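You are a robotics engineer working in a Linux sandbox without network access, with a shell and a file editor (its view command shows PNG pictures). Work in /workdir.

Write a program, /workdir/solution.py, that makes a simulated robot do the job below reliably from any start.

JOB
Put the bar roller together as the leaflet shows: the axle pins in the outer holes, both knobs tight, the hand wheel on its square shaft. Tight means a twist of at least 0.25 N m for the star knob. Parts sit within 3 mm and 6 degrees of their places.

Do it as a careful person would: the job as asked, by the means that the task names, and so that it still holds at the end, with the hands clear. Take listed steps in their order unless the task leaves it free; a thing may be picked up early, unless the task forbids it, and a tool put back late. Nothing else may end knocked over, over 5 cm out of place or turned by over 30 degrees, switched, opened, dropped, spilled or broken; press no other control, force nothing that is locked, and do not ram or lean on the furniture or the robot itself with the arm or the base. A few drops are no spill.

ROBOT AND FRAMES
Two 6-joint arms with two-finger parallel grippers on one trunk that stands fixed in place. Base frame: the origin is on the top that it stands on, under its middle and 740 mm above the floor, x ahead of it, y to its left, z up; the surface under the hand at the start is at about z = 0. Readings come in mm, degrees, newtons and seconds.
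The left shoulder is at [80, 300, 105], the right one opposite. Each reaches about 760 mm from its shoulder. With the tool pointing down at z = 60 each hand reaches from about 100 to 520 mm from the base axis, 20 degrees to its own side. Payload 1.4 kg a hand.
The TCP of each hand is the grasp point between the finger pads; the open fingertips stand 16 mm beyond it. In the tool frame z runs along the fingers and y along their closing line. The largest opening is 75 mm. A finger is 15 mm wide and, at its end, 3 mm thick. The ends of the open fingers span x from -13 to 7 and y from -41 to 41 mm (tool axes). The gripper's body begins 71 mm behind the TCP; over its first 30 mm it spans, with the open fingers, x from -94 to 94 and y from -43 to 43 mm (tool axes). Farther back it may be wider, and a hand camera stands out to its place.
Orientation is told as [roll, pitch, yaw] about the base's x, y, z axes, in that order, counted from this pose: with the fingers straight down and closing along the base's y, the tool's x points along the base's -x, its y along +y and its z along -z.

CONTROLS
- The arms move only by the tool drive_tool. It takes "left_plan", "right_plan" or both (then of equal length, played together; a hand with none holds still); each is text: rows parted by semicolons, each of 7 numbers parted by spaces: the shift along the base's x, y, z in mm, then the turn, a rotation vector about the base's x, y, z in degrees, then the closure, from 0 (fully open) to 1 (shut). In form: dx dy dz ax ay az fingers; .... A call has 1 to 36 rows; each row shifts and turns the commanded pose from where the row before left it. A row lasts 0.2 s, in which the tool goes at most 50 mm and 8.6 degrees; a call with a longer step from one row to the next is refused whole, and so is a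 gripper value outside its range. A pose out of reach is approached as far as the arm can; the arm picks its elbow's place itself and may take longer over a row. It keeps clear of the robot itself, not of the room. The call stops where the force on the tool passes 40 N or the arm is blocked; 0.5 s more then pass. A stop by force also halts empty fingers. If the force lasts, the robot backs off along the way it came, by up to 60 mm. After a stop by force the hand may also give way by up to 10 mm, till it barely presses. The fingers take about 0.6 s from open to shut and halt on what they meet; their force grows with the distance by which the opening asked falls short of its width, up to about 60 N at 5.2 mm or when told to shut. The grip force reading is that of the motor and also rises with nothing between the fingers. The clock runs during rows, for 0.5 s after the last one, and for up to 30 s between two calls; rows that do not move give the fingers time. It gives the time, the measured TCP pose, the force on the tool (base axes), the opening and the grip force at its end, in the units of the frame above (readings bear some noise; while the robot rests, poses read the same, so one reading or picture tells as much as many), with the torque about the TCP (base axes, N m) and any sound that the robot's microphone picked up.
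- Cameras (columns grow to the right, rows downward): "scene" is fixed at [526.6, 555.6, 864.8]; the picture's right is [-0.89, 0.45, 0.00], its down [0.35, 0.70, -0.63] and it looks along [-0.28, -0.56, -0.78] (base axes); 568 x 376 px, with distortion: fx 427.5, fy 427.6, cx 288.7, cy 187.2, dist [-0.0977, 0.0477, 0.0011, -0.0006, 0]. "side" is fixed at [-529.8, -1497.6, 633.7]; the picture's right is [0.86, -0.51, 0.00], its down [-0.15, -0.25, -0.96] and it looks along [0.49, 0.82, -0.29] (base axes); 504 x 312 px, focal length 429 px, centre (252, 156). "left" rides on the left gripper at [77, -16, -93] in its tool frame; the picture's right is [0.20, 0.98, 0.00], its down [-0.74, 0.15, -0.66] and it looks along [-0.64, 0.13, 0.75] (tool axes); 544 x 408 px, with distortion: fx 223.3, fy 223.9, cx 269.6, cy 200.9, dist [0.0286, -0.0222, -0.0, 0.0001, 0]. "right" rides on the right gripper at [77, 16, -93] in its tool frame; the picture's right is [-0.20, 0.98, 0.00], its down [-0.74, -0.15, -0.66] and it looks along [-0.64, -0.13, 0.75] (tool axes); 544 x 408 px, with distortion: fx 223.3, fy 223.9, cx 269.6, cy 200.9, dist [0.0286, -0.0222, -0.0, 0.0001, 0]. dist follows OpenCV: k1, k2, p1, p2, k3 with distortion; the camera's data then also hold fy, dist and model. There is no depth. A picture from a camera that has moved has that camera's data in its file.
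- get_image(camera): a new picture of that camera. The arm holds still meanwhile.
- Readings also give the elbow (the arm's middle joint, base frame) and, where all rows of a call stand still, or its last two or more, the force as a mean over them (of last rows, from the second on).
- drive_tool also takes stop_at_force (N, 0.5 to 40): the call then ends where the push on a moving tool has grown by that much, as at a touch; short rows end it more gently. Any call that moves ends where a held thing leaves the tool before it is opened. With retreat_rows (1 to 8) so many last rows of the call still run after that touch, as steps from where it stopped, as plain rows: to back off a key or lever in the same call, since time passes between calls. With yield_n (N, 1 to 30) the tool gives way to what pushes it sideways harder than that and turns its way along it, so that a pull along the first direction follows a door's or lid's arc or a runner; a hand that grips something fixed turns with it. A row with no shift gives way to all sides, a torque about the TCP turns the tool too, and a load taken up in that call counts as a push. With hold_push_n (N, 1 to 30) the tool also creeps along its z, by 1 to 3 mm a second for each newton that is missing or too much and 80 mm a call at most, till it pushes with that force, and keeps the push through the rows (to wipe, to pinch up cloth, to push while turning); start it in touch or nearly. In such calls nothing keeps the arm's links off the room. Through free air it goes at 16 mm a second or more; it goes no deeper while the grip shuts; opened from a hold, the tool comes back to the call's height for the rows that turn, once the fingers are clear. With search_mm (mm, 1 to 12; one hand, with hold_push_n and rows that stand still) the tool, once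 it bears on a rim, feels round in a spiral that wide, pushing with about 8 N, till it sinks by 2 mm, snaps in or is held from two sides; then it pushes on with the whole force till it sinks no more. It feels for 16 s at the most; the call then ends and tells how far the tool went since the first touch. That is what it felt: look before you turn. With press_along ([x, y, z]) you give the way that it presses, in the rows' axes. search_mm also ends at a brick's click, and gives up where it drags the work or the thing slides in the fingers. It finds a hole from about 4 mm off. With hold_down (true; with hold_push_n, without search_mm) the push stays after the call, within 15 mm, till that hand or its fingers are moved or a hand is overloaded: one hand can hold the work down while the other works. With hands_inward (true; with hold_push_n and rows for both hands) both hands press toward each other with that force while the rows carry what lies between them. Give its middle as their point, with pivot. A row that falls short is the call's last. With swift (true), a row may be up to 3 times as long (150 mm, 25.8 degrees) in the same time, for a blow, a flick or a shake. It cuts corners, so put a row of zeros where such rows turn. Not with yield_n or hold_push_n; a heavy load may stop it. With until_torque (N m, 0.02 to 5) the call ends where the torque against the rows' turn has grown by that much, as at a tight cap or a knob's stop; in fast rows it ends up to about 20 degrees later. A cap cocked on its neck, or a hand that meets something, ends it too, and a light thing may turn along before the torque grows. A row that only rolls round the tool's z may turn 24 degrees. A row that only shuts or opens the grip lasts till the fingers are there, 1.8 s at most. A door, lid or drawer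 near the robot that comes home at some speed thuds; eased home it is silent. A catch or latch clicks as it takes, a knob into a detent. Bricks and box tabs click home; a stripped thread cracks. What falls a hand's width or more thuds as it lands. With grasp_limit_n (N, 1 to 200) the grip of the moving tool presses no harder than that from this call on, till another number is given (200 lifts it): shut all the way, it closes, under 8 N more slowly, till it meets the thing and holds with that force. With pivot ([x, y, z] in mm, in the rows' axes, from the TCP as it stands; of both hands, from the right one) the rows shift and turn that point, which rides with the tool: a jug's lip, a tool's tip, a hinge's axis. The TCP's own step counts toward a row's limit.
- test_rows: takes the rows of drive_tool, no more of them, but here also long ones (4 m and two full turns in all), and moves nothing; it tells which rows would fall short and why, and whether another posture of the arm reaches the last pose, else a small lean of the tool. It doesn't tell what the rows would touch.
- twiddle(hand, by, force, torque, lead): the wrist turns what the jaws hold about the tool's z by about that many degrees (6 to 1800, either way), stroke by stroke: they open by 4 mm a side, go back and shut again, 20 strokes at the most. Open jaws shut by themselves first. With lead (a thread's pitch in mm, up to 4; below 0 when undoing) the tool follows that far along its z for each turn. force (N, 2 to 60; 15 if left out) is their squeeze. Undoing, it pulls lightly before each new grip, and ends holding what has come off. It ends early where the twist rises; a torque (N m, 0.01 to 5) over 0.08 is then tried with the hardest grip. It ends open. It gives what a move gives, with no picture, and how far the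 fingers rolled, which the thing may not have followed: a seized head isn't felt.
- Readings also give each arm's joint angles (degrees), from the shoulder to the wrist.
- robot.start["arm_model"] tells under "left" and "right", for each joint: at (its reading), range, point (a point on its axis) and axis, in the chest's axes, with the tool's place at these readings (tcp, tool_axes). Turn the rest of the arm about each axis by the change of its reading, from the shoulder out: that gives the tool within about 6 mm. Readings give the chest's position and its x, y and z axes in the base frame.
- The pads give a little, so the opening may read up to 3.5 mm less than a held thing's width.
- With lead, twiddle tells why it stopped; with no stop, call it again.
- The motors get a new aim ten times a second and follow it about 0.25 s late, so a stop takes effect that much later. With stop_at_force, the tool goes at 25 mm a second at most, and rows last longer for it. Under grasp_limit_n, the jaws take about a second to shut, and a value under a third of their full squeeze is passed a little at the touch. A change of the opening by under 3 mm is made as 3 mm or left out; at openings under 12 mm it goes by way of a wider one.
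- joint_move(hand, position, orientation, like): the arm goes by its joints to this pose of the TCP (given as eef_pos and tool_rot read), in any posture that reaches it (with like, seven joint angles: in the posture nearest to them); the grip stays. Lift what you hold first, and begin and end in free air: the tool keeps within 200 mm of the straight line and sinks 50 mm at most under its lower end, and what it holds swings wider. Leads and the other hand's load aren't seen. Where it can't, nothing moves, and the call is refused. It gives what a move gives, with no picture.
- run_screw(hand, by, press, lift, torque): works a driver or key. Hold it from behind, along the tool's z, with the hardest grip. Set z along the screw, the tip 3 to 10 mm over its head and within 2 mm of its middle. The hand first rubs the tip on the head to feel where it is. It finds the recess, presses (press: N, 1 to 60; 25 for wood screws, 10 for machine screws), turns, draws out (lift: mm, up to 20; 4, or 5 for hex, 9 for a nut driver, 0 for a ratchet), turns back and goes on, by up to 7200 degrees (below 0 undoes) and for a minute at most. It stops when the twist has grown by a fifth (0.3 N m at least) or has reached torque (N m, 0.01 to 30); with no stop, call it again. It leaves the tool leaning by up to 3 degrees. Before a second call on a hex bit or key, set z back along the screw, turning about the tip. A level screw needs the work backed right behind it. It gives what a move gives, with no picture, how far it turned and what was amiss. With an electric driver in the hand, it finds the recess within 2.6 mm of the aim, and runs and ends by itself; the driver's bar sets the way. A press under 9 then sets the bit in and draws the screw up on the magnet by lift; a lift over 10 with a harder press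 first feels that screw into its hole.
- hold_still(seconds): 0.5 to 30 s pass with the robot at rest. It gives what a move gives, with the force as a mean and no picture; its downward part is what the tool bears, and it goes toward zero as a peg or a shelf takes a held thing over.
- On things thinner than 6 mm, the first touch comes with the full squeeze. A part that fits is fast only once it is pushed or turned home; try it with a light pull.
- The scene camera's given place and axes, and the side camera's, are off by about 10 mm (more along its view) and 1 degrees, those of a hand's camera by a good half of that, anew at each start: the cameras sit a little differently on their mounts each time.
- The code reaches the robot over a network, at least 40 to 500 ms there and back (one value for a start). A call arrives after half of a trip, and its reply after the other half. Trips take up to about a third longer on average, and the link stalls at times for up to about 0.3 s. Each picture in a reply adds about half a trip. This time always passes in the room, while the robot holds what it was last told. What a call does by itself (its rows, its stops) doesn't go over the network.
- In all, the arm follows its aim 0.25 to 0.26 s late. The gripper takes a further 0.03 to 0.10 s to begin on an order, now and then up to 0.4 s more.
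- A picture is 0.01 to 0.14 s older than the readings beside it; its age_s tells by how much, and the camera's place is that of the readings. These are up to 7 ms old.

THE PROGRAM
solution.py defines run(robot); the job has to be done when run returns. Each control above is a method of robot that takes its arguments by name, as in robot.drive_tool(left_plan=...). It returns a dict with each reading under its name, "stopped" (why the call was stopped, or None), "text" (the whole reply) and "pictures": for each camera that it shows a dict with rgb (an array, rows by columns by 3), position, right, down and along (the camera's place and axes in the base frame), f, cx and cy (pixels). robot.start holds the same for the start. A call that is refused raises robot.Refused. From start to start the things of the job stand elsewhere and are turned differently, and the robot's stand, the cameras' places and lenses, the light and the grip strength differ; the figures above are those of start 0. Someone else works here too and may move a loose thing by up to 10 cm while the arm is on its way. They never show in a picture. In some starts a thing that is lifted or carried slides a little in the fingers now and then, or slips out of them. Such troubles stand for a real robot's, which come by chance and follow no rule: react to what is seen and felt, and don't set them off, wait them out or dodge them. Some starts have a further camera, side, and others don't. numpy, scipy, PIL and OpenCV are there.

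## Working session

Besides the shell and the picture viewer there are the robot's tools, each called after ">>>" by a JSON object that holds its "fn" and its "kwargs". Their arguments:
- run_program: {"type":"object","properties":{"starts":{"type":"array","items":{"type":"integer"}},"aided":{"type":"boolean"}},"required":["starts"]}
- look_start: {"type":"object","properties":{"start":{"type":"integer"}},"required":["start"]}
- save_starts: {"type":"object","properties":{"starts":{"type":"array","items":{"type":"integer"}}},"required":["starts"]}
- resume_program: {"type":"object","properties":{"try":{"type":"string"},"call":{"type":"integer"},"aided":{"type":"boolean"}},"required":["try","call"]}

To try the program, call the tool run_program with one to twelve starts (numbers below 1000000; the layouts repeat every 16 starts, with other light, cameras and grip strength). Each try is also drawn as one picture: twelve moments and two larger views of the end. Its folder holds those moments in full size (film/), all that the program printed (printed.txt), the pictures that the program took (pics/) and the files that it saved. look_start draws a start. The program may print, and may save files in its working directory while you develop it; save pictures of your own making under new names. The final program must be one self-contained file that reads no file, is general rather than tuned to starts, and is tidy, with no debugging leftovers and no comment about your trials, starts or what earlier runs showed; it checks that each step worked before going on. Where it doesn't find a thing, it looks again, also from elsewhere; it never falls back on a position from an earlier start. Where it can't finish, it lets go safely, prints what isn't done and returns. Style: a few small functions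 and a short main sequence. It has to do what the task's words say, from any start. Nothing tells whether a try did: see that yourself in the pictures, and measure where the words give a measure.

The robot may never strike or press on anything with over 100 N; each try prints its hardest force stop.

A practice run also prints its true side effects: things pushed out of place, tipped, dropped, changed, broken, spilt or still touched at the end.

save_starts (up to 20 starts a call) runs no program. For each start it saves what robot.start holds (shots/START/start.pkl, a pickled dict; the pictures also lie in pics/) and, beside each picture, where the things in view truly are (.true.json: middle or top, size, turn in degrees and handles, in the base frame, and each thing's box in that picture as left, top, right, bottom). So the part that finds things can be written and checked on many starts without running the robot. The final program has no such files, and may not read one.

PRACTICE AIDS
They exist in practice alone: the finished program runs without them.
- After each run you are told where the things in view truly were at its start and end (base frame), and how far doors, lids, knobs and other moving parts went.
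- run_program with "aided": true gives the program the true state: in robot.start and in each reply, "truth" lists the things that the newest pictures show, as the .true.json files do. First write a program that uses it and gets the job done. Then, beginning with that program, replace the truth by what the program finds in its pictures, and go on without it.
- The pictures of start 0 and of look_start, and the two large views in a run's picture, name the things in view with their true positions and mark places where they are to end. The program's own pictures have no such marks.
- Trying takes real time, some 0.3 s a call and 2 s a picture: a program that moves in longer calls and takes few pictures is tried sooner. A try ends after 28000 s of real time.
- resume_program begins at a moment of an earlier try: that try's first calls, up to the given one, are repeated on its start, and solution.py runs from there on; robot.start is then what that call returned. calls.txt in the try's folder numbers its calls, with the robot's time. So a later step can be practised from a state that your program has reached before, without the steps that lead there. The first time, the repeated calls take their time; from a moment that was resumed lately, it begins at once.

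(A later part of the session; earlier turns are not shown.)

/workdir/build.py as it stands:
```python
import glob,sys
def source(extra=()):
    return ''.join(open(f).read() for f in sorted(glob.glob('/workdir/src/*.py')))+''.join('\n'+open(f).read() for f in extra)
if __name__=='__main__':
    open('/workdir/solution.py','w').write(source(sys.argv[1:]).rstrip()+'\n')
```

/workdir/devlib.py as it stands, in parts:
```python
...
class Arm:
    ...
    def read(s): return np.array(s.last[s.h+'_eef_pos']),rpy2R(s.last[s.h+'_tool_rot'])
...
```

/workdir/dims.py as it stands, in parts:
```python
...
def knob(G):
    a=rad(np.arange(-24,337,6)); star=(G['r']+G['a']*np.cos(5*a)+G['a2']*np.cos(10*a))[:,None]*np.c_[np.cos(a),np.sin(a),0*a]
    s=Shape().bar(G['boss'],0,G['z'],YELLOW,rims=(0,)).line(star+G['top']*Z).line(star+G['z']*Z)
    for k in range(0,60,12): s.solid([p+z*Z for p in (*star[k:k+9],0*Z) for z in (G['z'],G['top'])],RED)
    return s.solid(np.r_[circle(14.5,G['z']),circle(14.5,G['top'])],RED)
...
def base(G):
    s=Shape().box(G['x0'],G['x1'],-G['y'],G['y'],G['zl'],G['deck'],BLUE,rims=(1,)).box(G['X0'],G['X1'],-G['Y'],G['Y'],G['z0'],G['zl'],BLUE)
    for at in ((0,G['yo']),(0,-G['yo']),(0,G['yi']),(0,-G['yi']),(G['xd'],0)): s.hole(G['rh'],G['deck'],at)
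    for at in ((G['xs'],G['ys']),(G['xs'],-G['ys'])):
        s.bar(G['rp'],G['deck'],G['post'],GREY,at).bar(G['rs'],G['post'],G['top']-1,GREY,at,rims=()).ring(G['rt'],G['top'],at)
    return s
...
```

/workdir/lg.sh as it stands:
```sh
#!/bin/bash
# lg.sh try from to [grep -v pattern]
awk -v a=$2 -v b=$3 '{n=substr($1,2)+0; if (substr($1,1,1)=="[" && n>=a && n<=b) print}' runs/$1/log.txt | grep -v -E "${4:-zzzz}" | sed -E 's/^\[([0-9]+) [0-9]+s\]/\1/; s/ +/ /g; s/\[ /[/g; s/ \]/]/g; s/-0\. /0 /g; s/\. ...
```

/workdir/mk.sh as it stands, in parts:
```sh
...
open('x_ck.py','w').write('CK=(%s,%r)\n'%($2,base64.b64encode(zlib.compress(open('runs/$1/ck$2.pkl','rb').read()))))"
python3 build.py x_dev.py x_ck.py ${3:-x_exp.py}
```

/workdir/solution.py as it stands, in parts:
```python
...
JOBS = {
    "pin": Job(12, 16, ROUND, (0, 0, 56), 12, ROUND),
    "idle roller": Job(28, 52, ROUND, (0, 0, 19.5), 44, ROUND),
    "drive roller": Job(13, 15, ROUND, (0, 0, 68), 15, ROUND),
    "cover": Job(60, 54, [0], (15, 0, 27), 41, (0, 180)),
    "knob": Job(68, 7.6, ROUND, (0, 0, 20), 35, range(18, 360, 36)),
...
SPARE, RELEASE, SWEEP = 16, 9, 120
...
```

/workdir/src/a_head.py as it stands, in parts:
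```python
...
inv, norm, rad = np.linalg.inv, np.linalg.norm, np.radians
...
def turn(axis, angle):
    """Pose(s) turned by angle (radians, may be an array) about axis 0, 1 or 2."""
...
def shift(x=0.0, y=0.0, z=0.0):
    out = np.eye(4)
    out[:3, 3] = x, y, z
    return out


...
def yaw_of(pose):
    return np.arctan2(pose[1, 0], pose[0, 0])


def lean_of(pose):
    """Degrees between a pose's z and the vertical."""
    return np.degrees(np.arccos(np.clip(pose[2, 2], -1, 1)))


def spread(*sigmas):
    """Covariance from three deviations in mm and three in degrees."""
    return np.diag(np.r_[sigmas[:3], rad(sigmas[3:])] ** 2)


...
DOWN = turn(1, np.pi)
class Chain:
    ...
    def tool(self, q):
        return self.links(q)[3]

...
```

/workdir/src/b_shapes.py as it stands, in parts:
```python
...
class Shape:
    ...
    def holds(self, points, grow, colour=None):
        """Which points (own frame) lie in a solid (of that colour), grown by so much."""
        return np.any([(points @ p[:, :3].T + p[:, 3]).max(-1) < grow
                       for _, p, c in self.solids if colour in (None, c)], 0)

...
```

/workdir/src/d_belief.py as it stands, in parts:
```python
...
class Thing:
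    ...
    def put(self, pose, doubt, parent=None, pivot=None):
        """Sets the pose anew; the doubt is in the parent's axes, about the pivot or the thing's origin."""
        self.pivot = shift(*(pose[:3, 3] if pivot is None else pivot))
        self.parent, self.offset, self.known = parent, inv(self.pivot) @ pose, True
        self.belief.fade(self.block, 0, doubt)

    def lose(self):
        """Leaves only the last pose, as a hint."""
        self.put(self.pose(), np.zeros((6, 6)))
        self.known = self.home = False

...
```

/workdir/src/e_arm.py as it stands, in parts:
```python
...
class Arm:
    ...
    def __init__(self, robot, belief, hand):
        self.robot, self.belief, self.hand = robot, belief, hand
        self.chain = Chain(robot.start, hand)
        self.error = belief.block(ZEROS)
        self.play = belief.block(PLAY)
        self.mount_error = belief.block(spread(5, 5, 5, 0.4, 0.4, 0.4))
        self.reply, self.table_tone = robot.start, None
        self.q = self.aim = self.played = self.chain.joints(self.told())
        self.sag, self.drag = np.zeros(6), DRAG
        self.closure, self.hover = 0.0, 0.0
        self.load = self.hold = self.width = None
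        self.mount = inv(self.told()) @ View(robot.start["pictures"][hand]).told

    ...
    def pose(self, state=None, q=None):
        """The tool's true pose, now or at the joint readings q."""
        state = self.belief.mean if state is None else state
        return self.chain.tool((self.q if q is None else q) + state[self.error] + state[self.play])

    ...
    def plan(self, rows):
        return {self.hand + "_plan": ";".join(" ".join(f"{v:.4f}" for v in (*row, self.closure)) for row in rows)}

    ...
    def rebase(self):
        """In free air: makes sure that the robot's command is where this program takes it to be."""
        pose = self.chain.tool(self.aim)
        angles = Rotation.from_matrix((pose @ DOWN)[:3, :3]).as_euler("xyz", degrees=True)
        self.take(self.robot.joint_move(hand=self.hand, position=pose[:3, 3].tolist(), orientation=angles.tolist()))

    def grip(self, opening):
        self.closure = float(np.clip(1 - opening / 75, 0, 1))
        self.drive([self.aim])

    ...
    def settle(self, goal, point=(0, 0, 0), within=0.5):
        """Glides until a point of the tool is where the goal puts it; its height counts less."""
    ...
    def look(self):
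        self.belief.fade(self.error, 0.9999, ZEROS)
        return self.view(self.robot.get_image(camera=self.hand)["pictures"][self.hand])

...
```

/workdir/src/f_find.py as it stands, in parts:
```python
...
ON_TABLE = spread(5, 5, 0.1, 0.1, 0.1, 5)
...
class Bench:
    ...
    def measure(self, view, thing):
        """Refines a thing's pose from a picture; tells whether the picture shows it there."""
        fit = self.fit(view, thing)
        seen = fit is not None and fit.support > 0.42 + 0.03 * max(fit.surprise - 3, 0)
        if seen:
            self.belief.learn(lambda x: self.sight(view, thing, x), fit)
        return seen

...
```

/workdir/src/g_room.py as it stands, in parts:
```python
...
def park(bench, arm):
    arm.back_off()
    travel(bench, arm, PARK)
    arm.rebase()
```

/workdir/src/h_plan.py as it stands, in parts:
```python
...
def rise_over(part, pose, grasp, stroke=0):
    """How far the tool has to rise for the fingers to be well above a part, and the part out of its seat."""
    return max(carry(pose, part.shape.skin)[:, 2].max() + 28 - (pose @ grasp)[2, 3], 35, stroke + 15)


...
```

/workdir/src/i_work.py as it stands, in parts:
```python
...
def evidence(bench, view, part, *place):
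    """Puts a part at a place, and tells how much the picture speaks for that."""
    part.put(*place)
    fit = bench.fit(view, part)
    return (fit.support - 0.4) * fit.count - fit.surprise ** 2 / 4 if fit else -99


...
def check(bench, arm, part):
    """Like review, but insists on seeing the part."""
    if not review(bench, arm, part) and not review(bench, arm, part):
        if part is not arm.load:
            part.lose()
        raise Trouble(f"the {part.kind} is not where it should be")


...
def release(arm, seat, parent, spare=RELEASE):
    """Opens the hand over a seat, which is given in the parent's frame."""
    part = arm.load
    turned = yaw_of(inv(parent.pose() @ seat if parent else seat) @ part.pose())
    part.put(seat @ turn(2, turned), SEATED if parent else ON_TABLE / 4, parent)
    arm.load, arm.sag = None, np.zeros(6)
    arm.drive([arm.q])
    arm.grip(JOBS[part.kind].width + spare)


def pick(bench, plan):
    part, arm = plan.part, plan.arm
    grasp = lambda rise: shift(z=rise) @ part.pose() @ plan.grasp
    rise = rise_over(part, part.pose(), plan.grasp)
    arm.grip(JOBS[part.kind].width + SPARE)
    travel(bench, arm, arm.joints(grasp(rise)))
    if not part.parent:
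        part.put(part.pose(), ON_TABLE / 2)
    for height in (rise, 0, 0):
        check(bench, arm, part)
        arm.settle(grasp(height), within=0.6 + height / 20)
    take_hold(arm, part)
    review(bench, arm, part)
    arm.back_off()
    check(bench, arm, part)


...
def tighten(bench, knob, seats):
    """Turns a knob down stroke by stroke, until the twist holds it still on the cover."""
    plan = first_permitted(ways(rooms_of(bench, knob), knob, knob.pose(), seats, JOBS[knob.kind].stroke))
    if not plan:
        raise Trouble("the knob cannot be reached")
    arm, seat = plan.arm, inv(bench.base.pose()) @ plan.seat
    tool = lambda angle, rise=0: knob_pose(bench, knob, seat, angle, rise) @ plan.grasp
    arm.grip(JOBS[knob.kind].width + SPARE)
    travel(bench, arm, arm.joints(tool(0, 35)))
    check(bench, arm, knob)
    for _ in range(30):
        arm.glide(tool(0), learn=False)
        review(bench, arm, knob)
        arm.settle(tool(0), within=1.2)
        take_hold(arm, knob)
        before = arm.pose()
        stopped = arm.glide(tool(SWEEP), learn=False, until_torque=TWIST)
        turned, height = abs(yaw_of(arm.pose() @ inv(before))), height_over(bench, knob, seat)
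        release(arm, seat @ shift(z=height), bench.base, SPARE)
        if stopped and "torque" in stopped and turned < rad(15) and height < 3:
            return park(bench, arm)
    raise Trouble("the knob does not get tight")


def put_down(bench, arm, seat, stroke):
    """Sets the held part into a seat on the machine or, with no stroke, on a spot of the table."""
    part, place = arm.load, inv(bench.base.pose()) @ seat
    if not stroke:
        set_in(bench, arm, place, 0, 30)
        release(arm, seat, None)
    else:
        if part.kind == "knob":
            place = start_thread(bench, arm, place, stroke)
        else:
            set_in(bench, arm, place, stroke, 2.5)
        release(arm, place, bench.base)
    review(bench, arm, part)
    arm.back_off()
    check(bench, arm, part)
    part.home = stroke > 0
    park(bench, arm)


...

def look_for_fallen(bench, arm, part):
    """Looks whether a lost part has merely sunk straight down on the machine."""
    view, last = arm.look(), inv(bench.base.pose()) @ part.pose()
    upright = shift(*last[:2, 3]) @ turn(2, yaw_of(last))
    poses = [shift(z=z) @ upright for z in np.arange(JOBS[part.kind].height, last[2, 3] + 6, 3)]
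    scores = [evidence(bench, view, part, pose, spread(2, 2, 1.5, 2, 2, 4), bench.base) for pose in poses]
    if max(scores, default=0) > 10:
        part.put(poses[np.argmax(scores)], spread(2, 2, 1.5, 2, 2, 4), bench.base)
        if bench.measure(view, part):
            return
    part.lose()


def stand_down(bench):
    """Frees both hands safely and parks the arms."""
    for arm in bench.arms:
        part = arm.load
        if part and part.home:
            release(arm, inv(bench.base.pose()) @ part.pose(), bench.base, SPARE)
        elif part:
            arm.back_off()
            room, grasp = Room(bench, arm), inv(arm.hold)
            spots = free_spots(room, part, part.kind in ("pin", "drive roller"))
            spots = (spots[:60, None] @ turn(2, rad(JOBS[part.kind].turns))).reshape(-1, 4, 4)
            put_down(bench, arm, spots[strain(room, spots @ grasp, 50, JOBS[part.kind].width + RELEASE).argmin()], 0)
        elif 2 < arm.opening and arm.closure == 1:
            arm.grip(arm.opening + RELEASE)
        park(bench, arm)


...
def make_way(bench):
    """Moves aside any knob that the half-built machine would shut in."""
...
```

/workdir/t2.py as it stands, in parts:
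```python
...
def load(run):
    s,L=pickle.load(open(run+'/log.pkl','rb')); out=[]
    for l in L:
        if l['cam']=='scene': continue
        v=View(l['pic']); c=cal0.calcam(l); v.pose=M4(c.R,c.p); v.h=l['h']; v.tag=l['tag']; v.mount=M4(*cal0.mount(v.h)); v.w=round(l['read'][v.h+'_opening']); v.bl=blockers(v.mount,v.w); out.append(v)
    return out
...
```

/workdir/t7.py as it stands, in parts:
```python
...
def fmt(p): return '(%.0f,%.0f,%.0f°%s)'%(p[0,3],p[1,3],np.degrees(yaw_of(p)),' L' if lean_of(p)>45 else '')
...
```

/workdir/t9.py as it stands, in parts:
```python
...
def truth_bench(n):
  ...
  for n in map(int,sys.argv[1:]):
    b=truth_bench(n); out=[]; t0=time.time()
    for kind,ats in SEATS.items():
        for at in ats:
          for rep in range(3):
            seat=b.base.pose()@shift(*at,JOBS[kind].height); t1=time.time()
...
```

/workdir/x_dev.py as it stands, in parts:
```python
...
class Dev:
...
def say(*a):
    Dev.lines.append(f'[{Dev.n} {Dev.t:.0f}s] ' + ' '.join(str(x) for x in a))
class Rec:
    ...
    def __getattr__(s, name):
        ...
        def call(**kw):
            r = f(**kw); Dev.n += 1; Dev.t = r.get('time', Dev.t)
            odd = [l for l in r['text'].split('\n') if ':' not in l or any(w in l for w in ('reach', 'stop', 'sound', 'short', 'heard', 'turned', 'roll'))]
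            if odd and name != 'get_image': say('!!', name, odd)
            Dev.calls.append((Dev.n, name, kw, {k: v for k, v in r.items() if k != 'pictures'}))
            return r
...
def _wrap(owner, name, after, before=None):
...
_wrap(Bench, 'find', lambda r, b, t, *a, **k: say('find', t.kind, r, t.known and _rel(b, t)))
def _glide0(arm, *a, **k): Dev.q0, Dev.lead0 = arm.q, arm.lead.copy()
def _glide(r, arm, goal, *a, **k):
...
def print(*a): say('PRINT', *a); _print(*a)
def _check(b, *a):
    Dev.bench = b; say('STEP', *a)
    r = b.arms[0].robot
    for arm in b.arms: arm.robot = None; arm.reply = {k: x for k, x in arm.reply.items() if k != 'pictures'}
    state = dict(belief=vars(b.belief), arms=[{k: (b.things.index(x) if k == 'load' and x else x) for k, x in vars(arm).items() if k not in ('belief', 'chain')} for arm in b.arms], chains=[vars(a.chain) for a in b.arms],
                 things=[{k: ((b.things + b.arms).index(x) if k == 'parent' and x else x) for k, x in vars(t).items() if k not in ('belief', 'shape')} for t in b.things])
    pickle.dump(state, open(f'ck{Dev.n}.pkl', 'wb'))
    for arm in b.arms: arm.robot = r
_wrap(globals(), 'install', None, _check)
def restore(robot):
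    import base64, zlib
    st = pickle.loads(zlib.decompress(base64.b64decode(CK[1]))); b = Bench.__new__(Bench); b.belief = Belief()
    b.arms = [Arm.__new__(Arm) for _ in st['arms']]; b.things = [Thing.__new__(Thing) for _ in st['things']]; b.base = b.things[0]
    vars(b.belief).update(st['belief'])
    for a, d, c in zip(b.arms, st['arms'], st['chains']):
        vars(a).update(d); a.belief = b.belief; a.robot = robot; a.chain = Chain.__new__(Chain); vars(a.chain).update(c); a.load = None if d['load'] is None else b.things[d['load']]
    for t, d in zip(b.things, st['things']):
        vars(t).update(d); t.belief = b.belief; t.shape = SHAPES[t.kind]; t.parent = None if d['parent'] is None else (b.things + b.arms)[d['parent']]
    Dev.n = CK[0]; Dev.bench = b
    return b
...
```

```bash
cd /workdir && python3 - <<'E'
s=open('src/i_work.py').read()
s=s.replace("    rise = rise_over(part, part.pose(), plan.grasp)\n","    rise = rise_over(part, part.pose(), plan.grasp, plan.stroke if part.parent is bench.base else 0)\n")
s=s.replace("    part.home = stroke > 0\n","")
s=s.replace("    check(bench, arm, knob)\n    for _ in range(30):","    check(bench, arm, knob)\n    arm.settle(tool(0, 35), within=2)\n    for _ in range(30):")
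a=s.index('def look_for_fallen'); b=s.index('def stand_down')
s=s[:a]+'''def look_below(bench, arm, part):
    """Looks whether a part that was lost over the machine has sunk straight down on it."""
    last, loose = inv(bench.base.pose()) @ part.pose(), spread(2, 2, 1.5, 2, 2, 4)
    if bench.base.shape.holds(last[:3, 3] * [1, 1, 0] + 5 * Z, 0):
        view, upright = arm.look(), shift(*last[:2, 3]) @ turn(2, yaw_of(last))
        poses = [shift(z=z) @ upright for z in np.arange(JOBS[part.kind].height, max(last[2, 3], 95) + 6, 3)]
        scores = [evidence(bench, view, part, pose, loose, bench.base) for pose in poses]
        part.put(poses[np.argmax(scores)], loose, bench.base)
        if max(scores) < 10 or not bench.measure(view, part):
            part.lose()


'''+s[b:]
s=s.replace('''        part = arm.load
        if part and part.home:''','''        part = arm.load
        if arm.task and not arm.task.known:
            look_below(bench, arm, arm.task)
        if part and part.home:''')
s=s.replace("    part, arm = plan.part, plan.arm\n    grasp = lambda","    part, arm = plan.part, plan.arm\n    arm.task = part\n    grasp = lambda")
s=s.replace("    arm.grip(JOBS[knob.kind].width + SPARE)\n    travel","    arm.task = knob\n    arm.grip(JOBS[knob.kind].width + SPARE)\n    travel")
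open('src/i_work.py','w').write(s)
s=open('src/e_arm.py').read()
s=s.replace("self.load = self.hold = self.width = None","self.task = self.load = self.hold = self.width = None")
open('src/e_arm.py','w').write(s)
s=open('src/g_room.py').read()
s=s.replace("    arm.rebase()\n","    arm.rebase()\n    arm.task = None\n")
open('src/g_room.py','w').write(s)
s=open('x_dev.py').read()
s=s.replace("Dev.q0, Dev.lead0 = arm.q, arm.lead.copy()","Dev.q0, Dev.lead0 = arm.q, np.array([arm.sag, arm.drag])")
s=s.replace("if k == 'load' and x else x","if k in ('load', 'task') and x else x")
s=s.replace("a.load = None if d['load'] is None else b.things[d['load']]","a.load, a.task = [None if d[k] is None else b.things[d[k]] for k in ('load', 'task')]")
s=s.replace("_wrap(globals(), 'install', None, _check)","_wrap(globals(), 'persist', None, lambda b, f, *a: _check(b, *a))\n_wrap(globals(), 'stand_down', None, lambda b: _check(b, 'TROUBLE'))\n_wrap(Arm, 'permits', lambda r, arm, t: r or say('refused', arm.hand, t[1][:3, 3]))")
s=s.replace("if odd and name != 'get_image':","if odd and name not in ('get_image', 'test_rows'):")
s=s.replace("any(w in l for w in ('reach',","any(w in l for w in ('reach', 'body',")
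open('x_dev.py','w').write(s)
s=open('t9.py').read()
s=s.replace("    b=truth_bench(n); out=[]; t0=time.time()\n","""    b=truth_bench(n); out=[]; t0=time.time()
    def move(b,p): out.append('EARLY %s%.1f t%.0f '%(p.arm.hand[0],p.cost,lean_of(DOWN@p.grasp))+fmt(p.seat)); p.part.put(p.seat,ON_TABLE)
    import S; S.move=move; make_way(b)
""")
open('t9.py','w').write(s)
E
python3 t9.py 1; python3 build.py x_dev.py
```

```text
1 EARLY r3.8 t5 (290,60,90°) | pi r0.8 t10 r-4/5 | pi r3.2 t30 r-33/-85 | id r2.1 t15 r24/6 | id l0.7 t10 r0/5 RELAY(290,140,-135°)2s | id r2.5 t15 r2/80 | dr r1.5 t10 r-3/1 | co r1.4 t10 r13/33 | kn r0.7 t10 r-14/-71 | kn r1.3 t10 r72/-16 | wh r0.4 t10 r-16/-14 13s
```

>>> {"fn": "run_program", "kwargs": {"starts": [1,8,5,13], "aided": true}}

```text
start 1: the program ran to its end; ended at 167 s after 208 calls; force stops 2, the hardest at 42 N; side effects: roll bed is still touched; picture: runs/021_start1/film.png
truly, at the start (base frame, mm): axle pin middle [170.0, 146.0, 39.0], turned -100.0 degrees; idle roller middle [325.0, 253.0, 15.0], turned -115.0 degrees; axle pin middle [163.0, 102.0, 39.0], turned -100.0 degrees; idle roller middle [366.0, -131.0, 15.0], turned 94.0 degrees; drive roller middle [338.0, -52.0, 51.0], turned 15.0 degrees; cover plate middle [93.0, -488.0, 15.0], turned 177.0 degrees; hand wheel middle [349.0, -491.0, 14.0], turned -152.0 degrees; star knob middle [44.0, -167.0, 11.0], turned -71.0 degrees; star knob middle [142.0, -246.0, 11.0], turned 77.0 degrees; leaflet middle [511.0, -67.0, 133.0], turned -90.0 degrees; axle block middle [159.0, 82.0, 11.0], turned -100.0 degrees
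truly, at the end (base frame, mm): axle pin middle [170.0, 146.0, 39.0], turned -100.0 degrees; idle roller middle [325.0, 253.0, 15.0], turned -115.0 degrees; axle pin middle [163.0, 102.0, 39.0], turned -100.0 degrees; idle roller middle [366.0, -131.0, 15.0], turned 94.0 degrees; drive roller middle [338.0, -52.0, 51.0], turned 15.0 degrees; cover plate middle [93.0, -488.0, 15.0], turned 177.0 degrees; hand wheel middle [349.0, -491.0, 14.0], turned -152.0 degrees; star knob middle [250.0, 52.0, 11.0], turned -57.0 degrees; star knob middle [301.0, 96.0, 11.0], turned 57.0 degrees; axle block middle [159.0, 82.0, 11.0], turned -100.0 degrees; leaflet middle [511.0, -67.0, 133.0], turned -90.0 degrees
the arm met something on its way
<run_path>.Trouble: the knob slipped out of the fingers
calls 208 sim 167 s cpu 36 s

start 8: the program ran to its end; ended at 1498 s after 2240 calls; force stops 0; side effects: none; picture: runs/021_start8/film.png
truly, at the start (base frame, mm): axle pin middle [317.0, 167.0, 39.0], turned -108.0 degrees; idle roller middle [452.0, 195.0, 15.0], turned 129.0 degrees; axle pin middle [304.0, 124.0, 39.0], turned -108.0 degrees; idle roller middle [73.0, -119.0, 15.0], turned 87.0 degrees; drive roller middle [382.0, 21.0, 22.0], turned 74.0 degrees; cover plate middle [219.0, -442.0, 15.0], turned -6.0 degrees; hand wheel middle [498.0, -422.0, 14.0], turned -44.0 degrees; star knob middle [144.0, -330.0, 11.0], turned 1.0 degrees; star knob middle [231.0, -220.0, 11.0], turned -12.0 degrees; axle block middle [298.0, 105.0, 11.0], turned -108.0 degrees; leaflet middle [556.0, -69.0, 133.0], turned -88.0 degrees
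truly, at the end (base frame, mm): axle pin middle [317.0, 167.0, 39.0], turned -108.0 degrees; idle roller middle [452.0, 195.0, 15.0], turned 129.0 degrees; axle pin middle [304.0, 124.0, 39.0], turned -108.0 degrees; idle roller middle [73.0, -119.0, 15.0], turned 87.0 degrees; drive roller middle [382.0, 21.0, 22.0], turned 74.0 degrees; cover plate middle [219.0, -442.0, 15.0], turned -6.0 degrees; hand wheel middle [498.0, -422.0, 14.0], turned -44.0 degrees; star knob middle [144.0, -330.0, 11.0], turned 1.0 degrees; star knob middle [231.0, -220.0, 11.0], turned -12.0 degrees; axle block middle [298.0, 105.0, 11.0], turned -108.0 degrees; leaflet middle [556.0, -69.0, 133.0], turned -88.0 degrees
the knob cannot be reached
the knob cannot be reached
the knob cannot be reached
the knob cannot be reached
the knob cannot be reached
the knob cannot be reached
the knob cannot be reached
the knob cannot be reached
the knob cannot be reached
the knob cannot be reached
<run_path>.Trouble: it keeps going wrong
calls 2240 sim 1498 s cpu 240 s

start 5: the program ran to its end; ended at 1374 s after 851 calls; force stops 0; side effects: none; picture: runs/021_start5/film.png
truly, at the start (base frame, mm): axle pin middle [344.0, 382.0, 39.0], turned -123.0 degrees; idle roller middle [163.0, 79.0, 15.0], turned 91.0 degrees; axle pin middle [319.0, 344.0, 39.0], turned -123.0 degrees; idle roller middle [98.0, 119.0, 15.0], turned -164.0 degrees; drive roller middle [263.0, -54.0, 51.0], turned -27.0 degrees; cover plate middle [297.0, -256.0, 15.0], turned 131.0 degrees; hand wheel middle [500.0, -197.0, 14.0], turned -148.0 degrees; star knob middle [101.0, -169.0, 11.0], turned -96.0 degrees; star knob middle [233.0, 115.0, 11.0], turned 106.0 degrees; axle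 block middle [308.0, 328.0, 11.0], turned -123.0 degrees; leaflet middle [588.0, 231.0, 133.0], turned -93.0 degrees
truly, at the end (base frame, mm): axle pin middle [316.0, -46.0, 46.0], turned -166.0 degrees; idle roller middle [317.0, 86.0, 43.0], turned 123.0 degrees; axle pin middle [316.0, 86.0, 46.0], turned -165.0 degrees; idle roller middle [316.0, -45.0, 43.0], turned -132.0 degrees; drive roller middle [368.0, 20.0, 64.0], turned -7.0 degrees; cover plate middle [344.0, 20.0, 75.0], turned -90.0 degrees; hand wheel middle [368.0, 20.0, 108.0], turned -100.0 degrees; star knob middle [372.0, -56.0, 79.0], turned 97.0 degrees; star knob middle [372.0, 96.0, 79.0], turned -98.0 degrees; axle block middle [308.0, 328.0, 11.0], turned -123.0 degrees; leaflet middle [588.0, 231.0, 133.0], turned -93.0 degrees
calls 851 sim 1374 s cpu 149 s

start 13: the program ran to its end; ended at 1382 s after 893 calls; force stops 0; side effects: none; picture: runs/021_start13/film.png
truly, at the start (base frame, mm): axle pin middle [219.0, 144.0, 39.0], turned -127.0 degrees; idle roller middle [332.0, 127.0, 15.0], turned 2.0 degrees; axle pin middle [192.0, 109.0, 39.0], turned -127.0 degrees; idle roller middle [132.0, -181.0, 15.0], turned 174.0 degrees; drive roller middle [396.0, 7.0, 51.0], turned -3.0 degrees; cover plate middle [329.0, -459.0, 15.0], turned 75.0 degrees; hand wheel middle [515.0, -411.0, 14.0], turned -165.0 degrees; star knob middle [459.0, -197.0, 11.0], turned 48.0 degrees; star knob middle [214.0, -349.0, 11.0], turned 123.0 degrees; axle block middle [179.0, 93.0, 11.0], turned -127.0 degrees; leaflet middle [604.0, -31.0, 133.0], turned -92.0 degrees
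truly, at the end (base frame, mm): axle pin middle [316.0, -246.0, 46.0], turned 90.0 degrees; idle roller middle [316.0, -246.0, 43.0], turned -42.0 degrees; axle pin middle [316.0, -114.0, 46.0], turned -120.0 degrees; idle roller middle [316.0, -114.0, 43.0], turned -171.0 degrees; drive roller middle [368.0, -180.0, 64.0], turned -32.0 degrees; cover plate middle [343.0, -180.0, 75.0], turned -90.0 degrees; hand wheel middle [368.0, -180.0, 108.0], turned -121.0 degrees; star knob middle [372.0, -256.0, 79.0], turned 89.0 degrees; star knob middle [372.0, -104.0, 79.0], turned 4.0 degrees; axle block middle [179.0, 92.0, 11.0], turned -127.0 degrees
the cover is not where it should be
calls 893 sim 1381 s cpu 155 s
```

```bash
cd /workdir; ./lg.sh 021_start1 40 999 | head -120
```

```text
40 find base True [209.4 -176.3 0 0 0.1 0.8]
40 find leaflet True [405.6 -60.8 0.1 -0.1 0.1 0.5]
40 find wheel True [346.1 -488.6 0 0 0 28.6]
40 find cover True [92.2 -460 0 0 0.1 -92.5]
40 find block True [148.9 82.7 0 0 0 -99.]
40 find drive roller True [330.1 -47.9 0 0 0 15.]
40 find knob True [136.6 -244.3 0 0 0 5.6]
40 find knob True [37.9 -166.3 0 0 0 2.]
40 find idle roller True [310.4 255.5 0 0 0 0.]
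40 find idle roller True [358.3 -125.5 0 0 0 0.]
40 STEP
41 refused right [136.8 -244.5 20.]
42 refused right [136.8 -244.5 20.]
43 refused right [136.8 -244.5 20.]
45 plan knob right 3.5 tilt 5 RELAY [290 100 0 0 0 -15.]
46 grip right 51 -> 51.1 0.1
47 travel right [19 -26.3 140.9 68.4 89.5 28.3] [137 -247.1 59.8]
48 knob ok 0.76/0.6/88 [135.6 -244 0 0 0 5.6] TRUE 142 -246 z0 t0 y77
49 glide [-0.2 -1.2 1.8] [0.2 0.4 0.1] F [0.7, -1.5, 2.5] L
50 knob ok 0.72/0.5/87 [135.6 -244.1 0 0 0 5.6] TRUE 142 -246 z0 t0 y77
51 glide [-2.6 -0.7 0.4] [0.1 0.6 0.2] F [0.5, -0.1, 2.5] L
52 glide [-1.8 -0.4 -0.1] [0.2 0.3 0.1] F [-0.6, -1.2, -1.4] L
53 glide [-0.9 -0.1 -0.5] [0.1 0.3 0.1] F [-2.6, -0.1, -1.0] L
54 glide [1.6 1.6 0.3] [-0.4 -0.8 -0.4] F [1.3, -1.5, -3.2] L
55 glide [0.1 0.3 -0.4] [0 -0.2 -0.3] F [-2.1, 0.8, 0.0] L
56 knob ok 0.76/1.3/86 [135.4 -244.1 0 0 0 5.4] TRUE 142 -246 z0 t0 y77
57 glide [-0.1 0.7 -1.2] [-0.1 0 -0.3] F [2.8, 2.0, 1.4] L
58 glide [1 -0.5 -0.1] [-0.2 -0.6 0.5] F [1.1, 1.9, -1.6] L
59 glide [-1.6 -0.4 -0.2] [0.1 0.3 -0.1] F [-0.6, -2.8, -1.8] L
60 glide [0.8 -0.2 -0.8] [0.3 0.2 0.] F [1.1, -1.5, 0.4] L
61 grip right 0 -> 35.3 57.1
62 knob ok 0.73/0.5/70 H[-1.3 0.1 19.6 0.4 -5 -14.9] B[-73.5 -66.5 -0.8 0 0.1 4.3] TRUE 142 -247 z0 t0 y77
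63 glide [-2.8 -0.1 -0.3] [0.1 0.1 0.] F [0.3, 0.3, -3.0] L
64 knob ok 0.71/1.2/72 H[-0.5 0.2 18.9 -0.2 -2.8 -14.7] B[-75.8 -66.1 35.6 0.8 2.1 4.] TRUE 141 -246 z36 t0 y77
65 travel right [53.8 48.2 53.2 78.5 89 83.3] [287.5 98.1 52.9]
66 knob ok 0.71/0.6/71 H[-0.6 0.1 19 0 -2.5 -15.] B[81.7 274.7 31 -0.7 0.4 -15.1] TRUE 298 94 z29 t3 y57
67 glide [-0.9 -0.2 -2.5] [0.3 0 0.1] F [6.6, 8.4, 1.1] L
68 glide [-0.1 -0.3 -0.9] [0.3 0.1 0.1] F [-6.3, -9.1, -4.4] L
69 knob ok 0.70/0.7/73 H[-0.9 0.2 18.6 0.1 -3.2 -14.8] B[83.7 276.1 8.2 -0.6 -0.5 -15.8] TRUE 300 96 z8 t3 y57
70 glide [0.9 2.9 1.9] [-0.5 -0.3 0.2] F [2.4, 3.3, 1.6] L
71 glide [-1.5 -0.3 -1.3] [0.3 -0.1 -0.] F [5.9, 9.2, 0.4] L
72 glide [-0.9 -0.5 -0.5] [0.3 0.1 0.1] F [-6.5, -8.5, -2.7] L
73 glide [2 2.9 2.9] [-0.7 -0.2 -0.3] F [-3.4, -4.4, -2.0] L
74 glide [-0.1 0.7 -0.1] [-0.2 0.2 -0.1] F [3.8, 4.3, 0.4] L
75 glide [-0.7 -1.6 -2.1] [0.2 0 0.3] F [5.7, 7.6, 1.4] L
76 glide [-1.3 -1.5 -0.5] [0.3 0.2 -0.2] F [3.8, 4.6, 0.3] L
77 glide [-1.1 0.1 -0.1] [0 -0.2 -0.3] F [-4.7, -7.2, -1.7] L
78 knob ok 0.72/0.7/72 H[-0.7 0 19.2 0.1 -3.3 -14.8] B[84 275.2 2.3 -0.2 -0.5 -15.4] TRUE 300 95 z2 t3 y57
79 glide [-0.3 -1.3 -0.6] [0.1 0 0.1] F [-2.8, -2.5, -1.7] L
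80 glide [-0.7 -1.6 -0.6] [0.3 0 0.1] F [-7.8, -10.1, -2.4] L
81 glide [1.3 4.1 0.6] [-0.7 -0.3 -0.2] F [4.2, 5.3, 1.6] L
82 glide [-1 -1.8 -2.4] [0.7 0.2 -0.1] F [4.6, 6.7, 0.9] L
83 glide [-1.9 -0.5 -2.6] [0.6 0 0.1] F [1.8, 2.0, -0.4] L
84 glide [1.4 0.7 -1.3] [0 0 0.2] F [-5.6, -6.0, -2.6] L
85 glide [-1.1 -2.2 -1.6] [0.8 -0.1 0.] F [-2.4, -3.1, -2.0] L
86 glide [-1.4 -0.8 -1.7] [0.5 -0.1 -0.1] F [-3.3, -5.0, -2.5] L
87 glide [1.4 0 4.6] [-0.3 -0.1 0.2] F [4.1, 5.9, 2.0] 
88 knob ok 0.77/0.6/72 H[-0.6 0.1 19.2 0.1 -3.2 -14.8] B[85.5 276.1 0 0.2 -0.3 -15.7] TRUE 301 96 z0 t2 y57
90 grip right 44 -> 44.4 0.1
91 knob ok 0.76/2.1/88 [290.9 100.5 0 0 0 -14.7] TRUE 301 96 z0 t0 y57
92 glide [0.2 0.7 -4.4] [0.2 0.1 0.] F [-1.5, -3.4, -2.4] 
93 knob ok 0.75/1.6/86 [290.8 100.8 0 0 0 -14.5] TRUE 301 96 z0 t0 y57
94 travel right [0 -30 110 80 90 0.] [216.1 -292.9 193.1]
96 refused right [37.9 -165.9 20.]
97 refused right [37.9 -165.9 20.]
98 refused right [37.9 -165.9 20.]
99 refused right [37.9 -165.9 20.]
100 refused right [37.9 -165.9 20.]
101 refused right [37.9 -165.9 20.]
102 refused right [37.9 -165.9 20.]
103 refused right [37.9 -165.9 20.]
104 refused right [37.9 -165.9 20.]
105 refused right [37.9 -165.9 20.]
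106 refused right [37.9 -165.9 20.]
107 refused right [37.9 -165.9 20.]
108 refused right [37.9 -165.9 20.]
109 refused right [37.9 -165.9 20.]
110 refused right [37.9 -165.9 20.]
111 refused right [37.9 -165.9 20.]
112 refused right [37.9 -165.9 20.]
113 refused right [37.9 -165.9 20.]
114 refused right [37.9 -165.9 20.]
115 refused right [37.9 -165.9 20.]
116 refused right [37.9 -165.9 20.]
117 refused right [37.9 -165.9 20.]
118 refused right [37.9 -165.9 20.]
119 refused right [37.9 -165.9 20.]
120 refused right [37.9 -165.9 20.]
121 refused right [37.9 -165.9 20.]
122 refused right [37.9 -165.9 20.]
123 refused right [37.9 -165.9 20.]
124 refused right [37.9 -165.9 20.]
125 refused right [37.9 -165.9 20.]
126 refused right [37.9 -165.9 20.]
127 refused right [37.9 -165.9 20.]
128 refused right [37.9 -165.9 20.]
129 refused left [37.9 -165.9 20.]
130 refused left [37.9 -165.9 20.]
131 refused right [37.9 -165.9 20.]
132 refused right [37.9 -165.9 20.]
133 refused right [37.9 -165.9 20.]
134 refused right [37.9 -165.9 20.]
135 refused right [37.9 -165.9 20.]
136 refused right [37.9 -165.9 20.]
137 refused right [37.9 -165.9 20.]
138 refused right [37.9 -165.9 20.]
139 refused right [37.9 -165.9 20.]
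140 refused right [37.9 -165.9 20.]
141 refused right [37.9 -165.9 20.]
142 refused right [37.9 -165.9 20.]
143 refused right [37.9 -165.9 20.]
144 refused right [37.9 -165.9 20.]
145 refused right [37.9 -165.9 20.]
146 refused right [37.9 -165.9 20.]
147 refused right [37.9 -165.9 20.]
148 refused right [37.9 -165.9 20.]
149 refused right [37.9 -165.9 20.]
150 refused right [37.9 -165.9 20.]
151 refused right [37.9 -165.9 20.]
152 refused right [37.9 -165.9 20.]
```

```bash
cd /workdir && ./lg.sh 021_start8 0 270 | grep -v refused | head -30;  ./lg.sh 021_start8 0 270 | grep -c refused; python3 - <<'E'
import pickle,re,collections
v,f,c=pickle.load(open('/workdir/runs/021_start8/log.pkl','rb'))
T=[x for x in c if x[1]=='test_rows'][:200]
for k,n in collections.Counter(re.sub(r'[\d.]+','#',re.sub(r'\[.*\]','',x[3]['text']))[:170] for x in T).most_common(8): print(n,k)
for x in T[:3]: print(x[3]['text'][:300])
E
```

```text
40 find base True [310.7 -179.4 0 0 0.2 -0.5]
40 find leaflet True [454.4 -72.9 0 0 0.2 1.6]
40 find wheel True [492.1 -425.6 -0.1 -0.1 0.2 45.]
40 find cover True [209.3 -468.8 0 0 0.1 83.9]
40 find block True [294.7 104.1 0 0 0.1 -108.2]
40 find drive roller True [330.4 33.7 22 13 89.5 -12.9]
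40 find knob True [137.1 -330.3 0 0 0 0.5]
40 find knob True [224.4 -220.5 0 0 0 59.6]
40 find idle roller True [448 193.5 0 0 0 0.]
40 find idle roller True [67.5 -117.1 0 0 0 -0.]
40 STEP
229 PRINT the knob cannot be reached
229 STEP TROUBLE
230 travel left [0 -30 110 80 90 0.] [218.8 301.4 192.1]
232 travel right [0 -30 110 80 90 0.] [211.7 -299.2 192.1]
189
125 right hand would fall short: row #, # (row #: the arm would meet the robot's body; short by # mm and # degrees; no clear posture reaches the last pose from here)
74 right hand would fall short: row #, # (row #: the arm would meet the robot's body; short by # mm and # degrees; no clear posture reaches the last pose from here; it does 
1 right hand would fall short: row #, #, # (row #: the arm would meet the robot's body; short by # mm and # degrees; no clear posture reaches the last pose from here; it do
right hand would fall short: row 7, 8 (row 7: the arm would meet the robot's body; short by 13.0 mm and 6.0 degrees; no clear posture reaches the last pose from here)
right hand would fall short: row 7, 8 (row 7: the arm would meet the robot's body; short by 12.0 mm and 6.0 degrees; no clear posture reaches the last pose from here)
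right hand would fall short: row 7, 8 (row 7: the arm would meet the robot's body; short by 11.0 mm and 6.0 degrees; no clear posture reaches the last pose from here)
```

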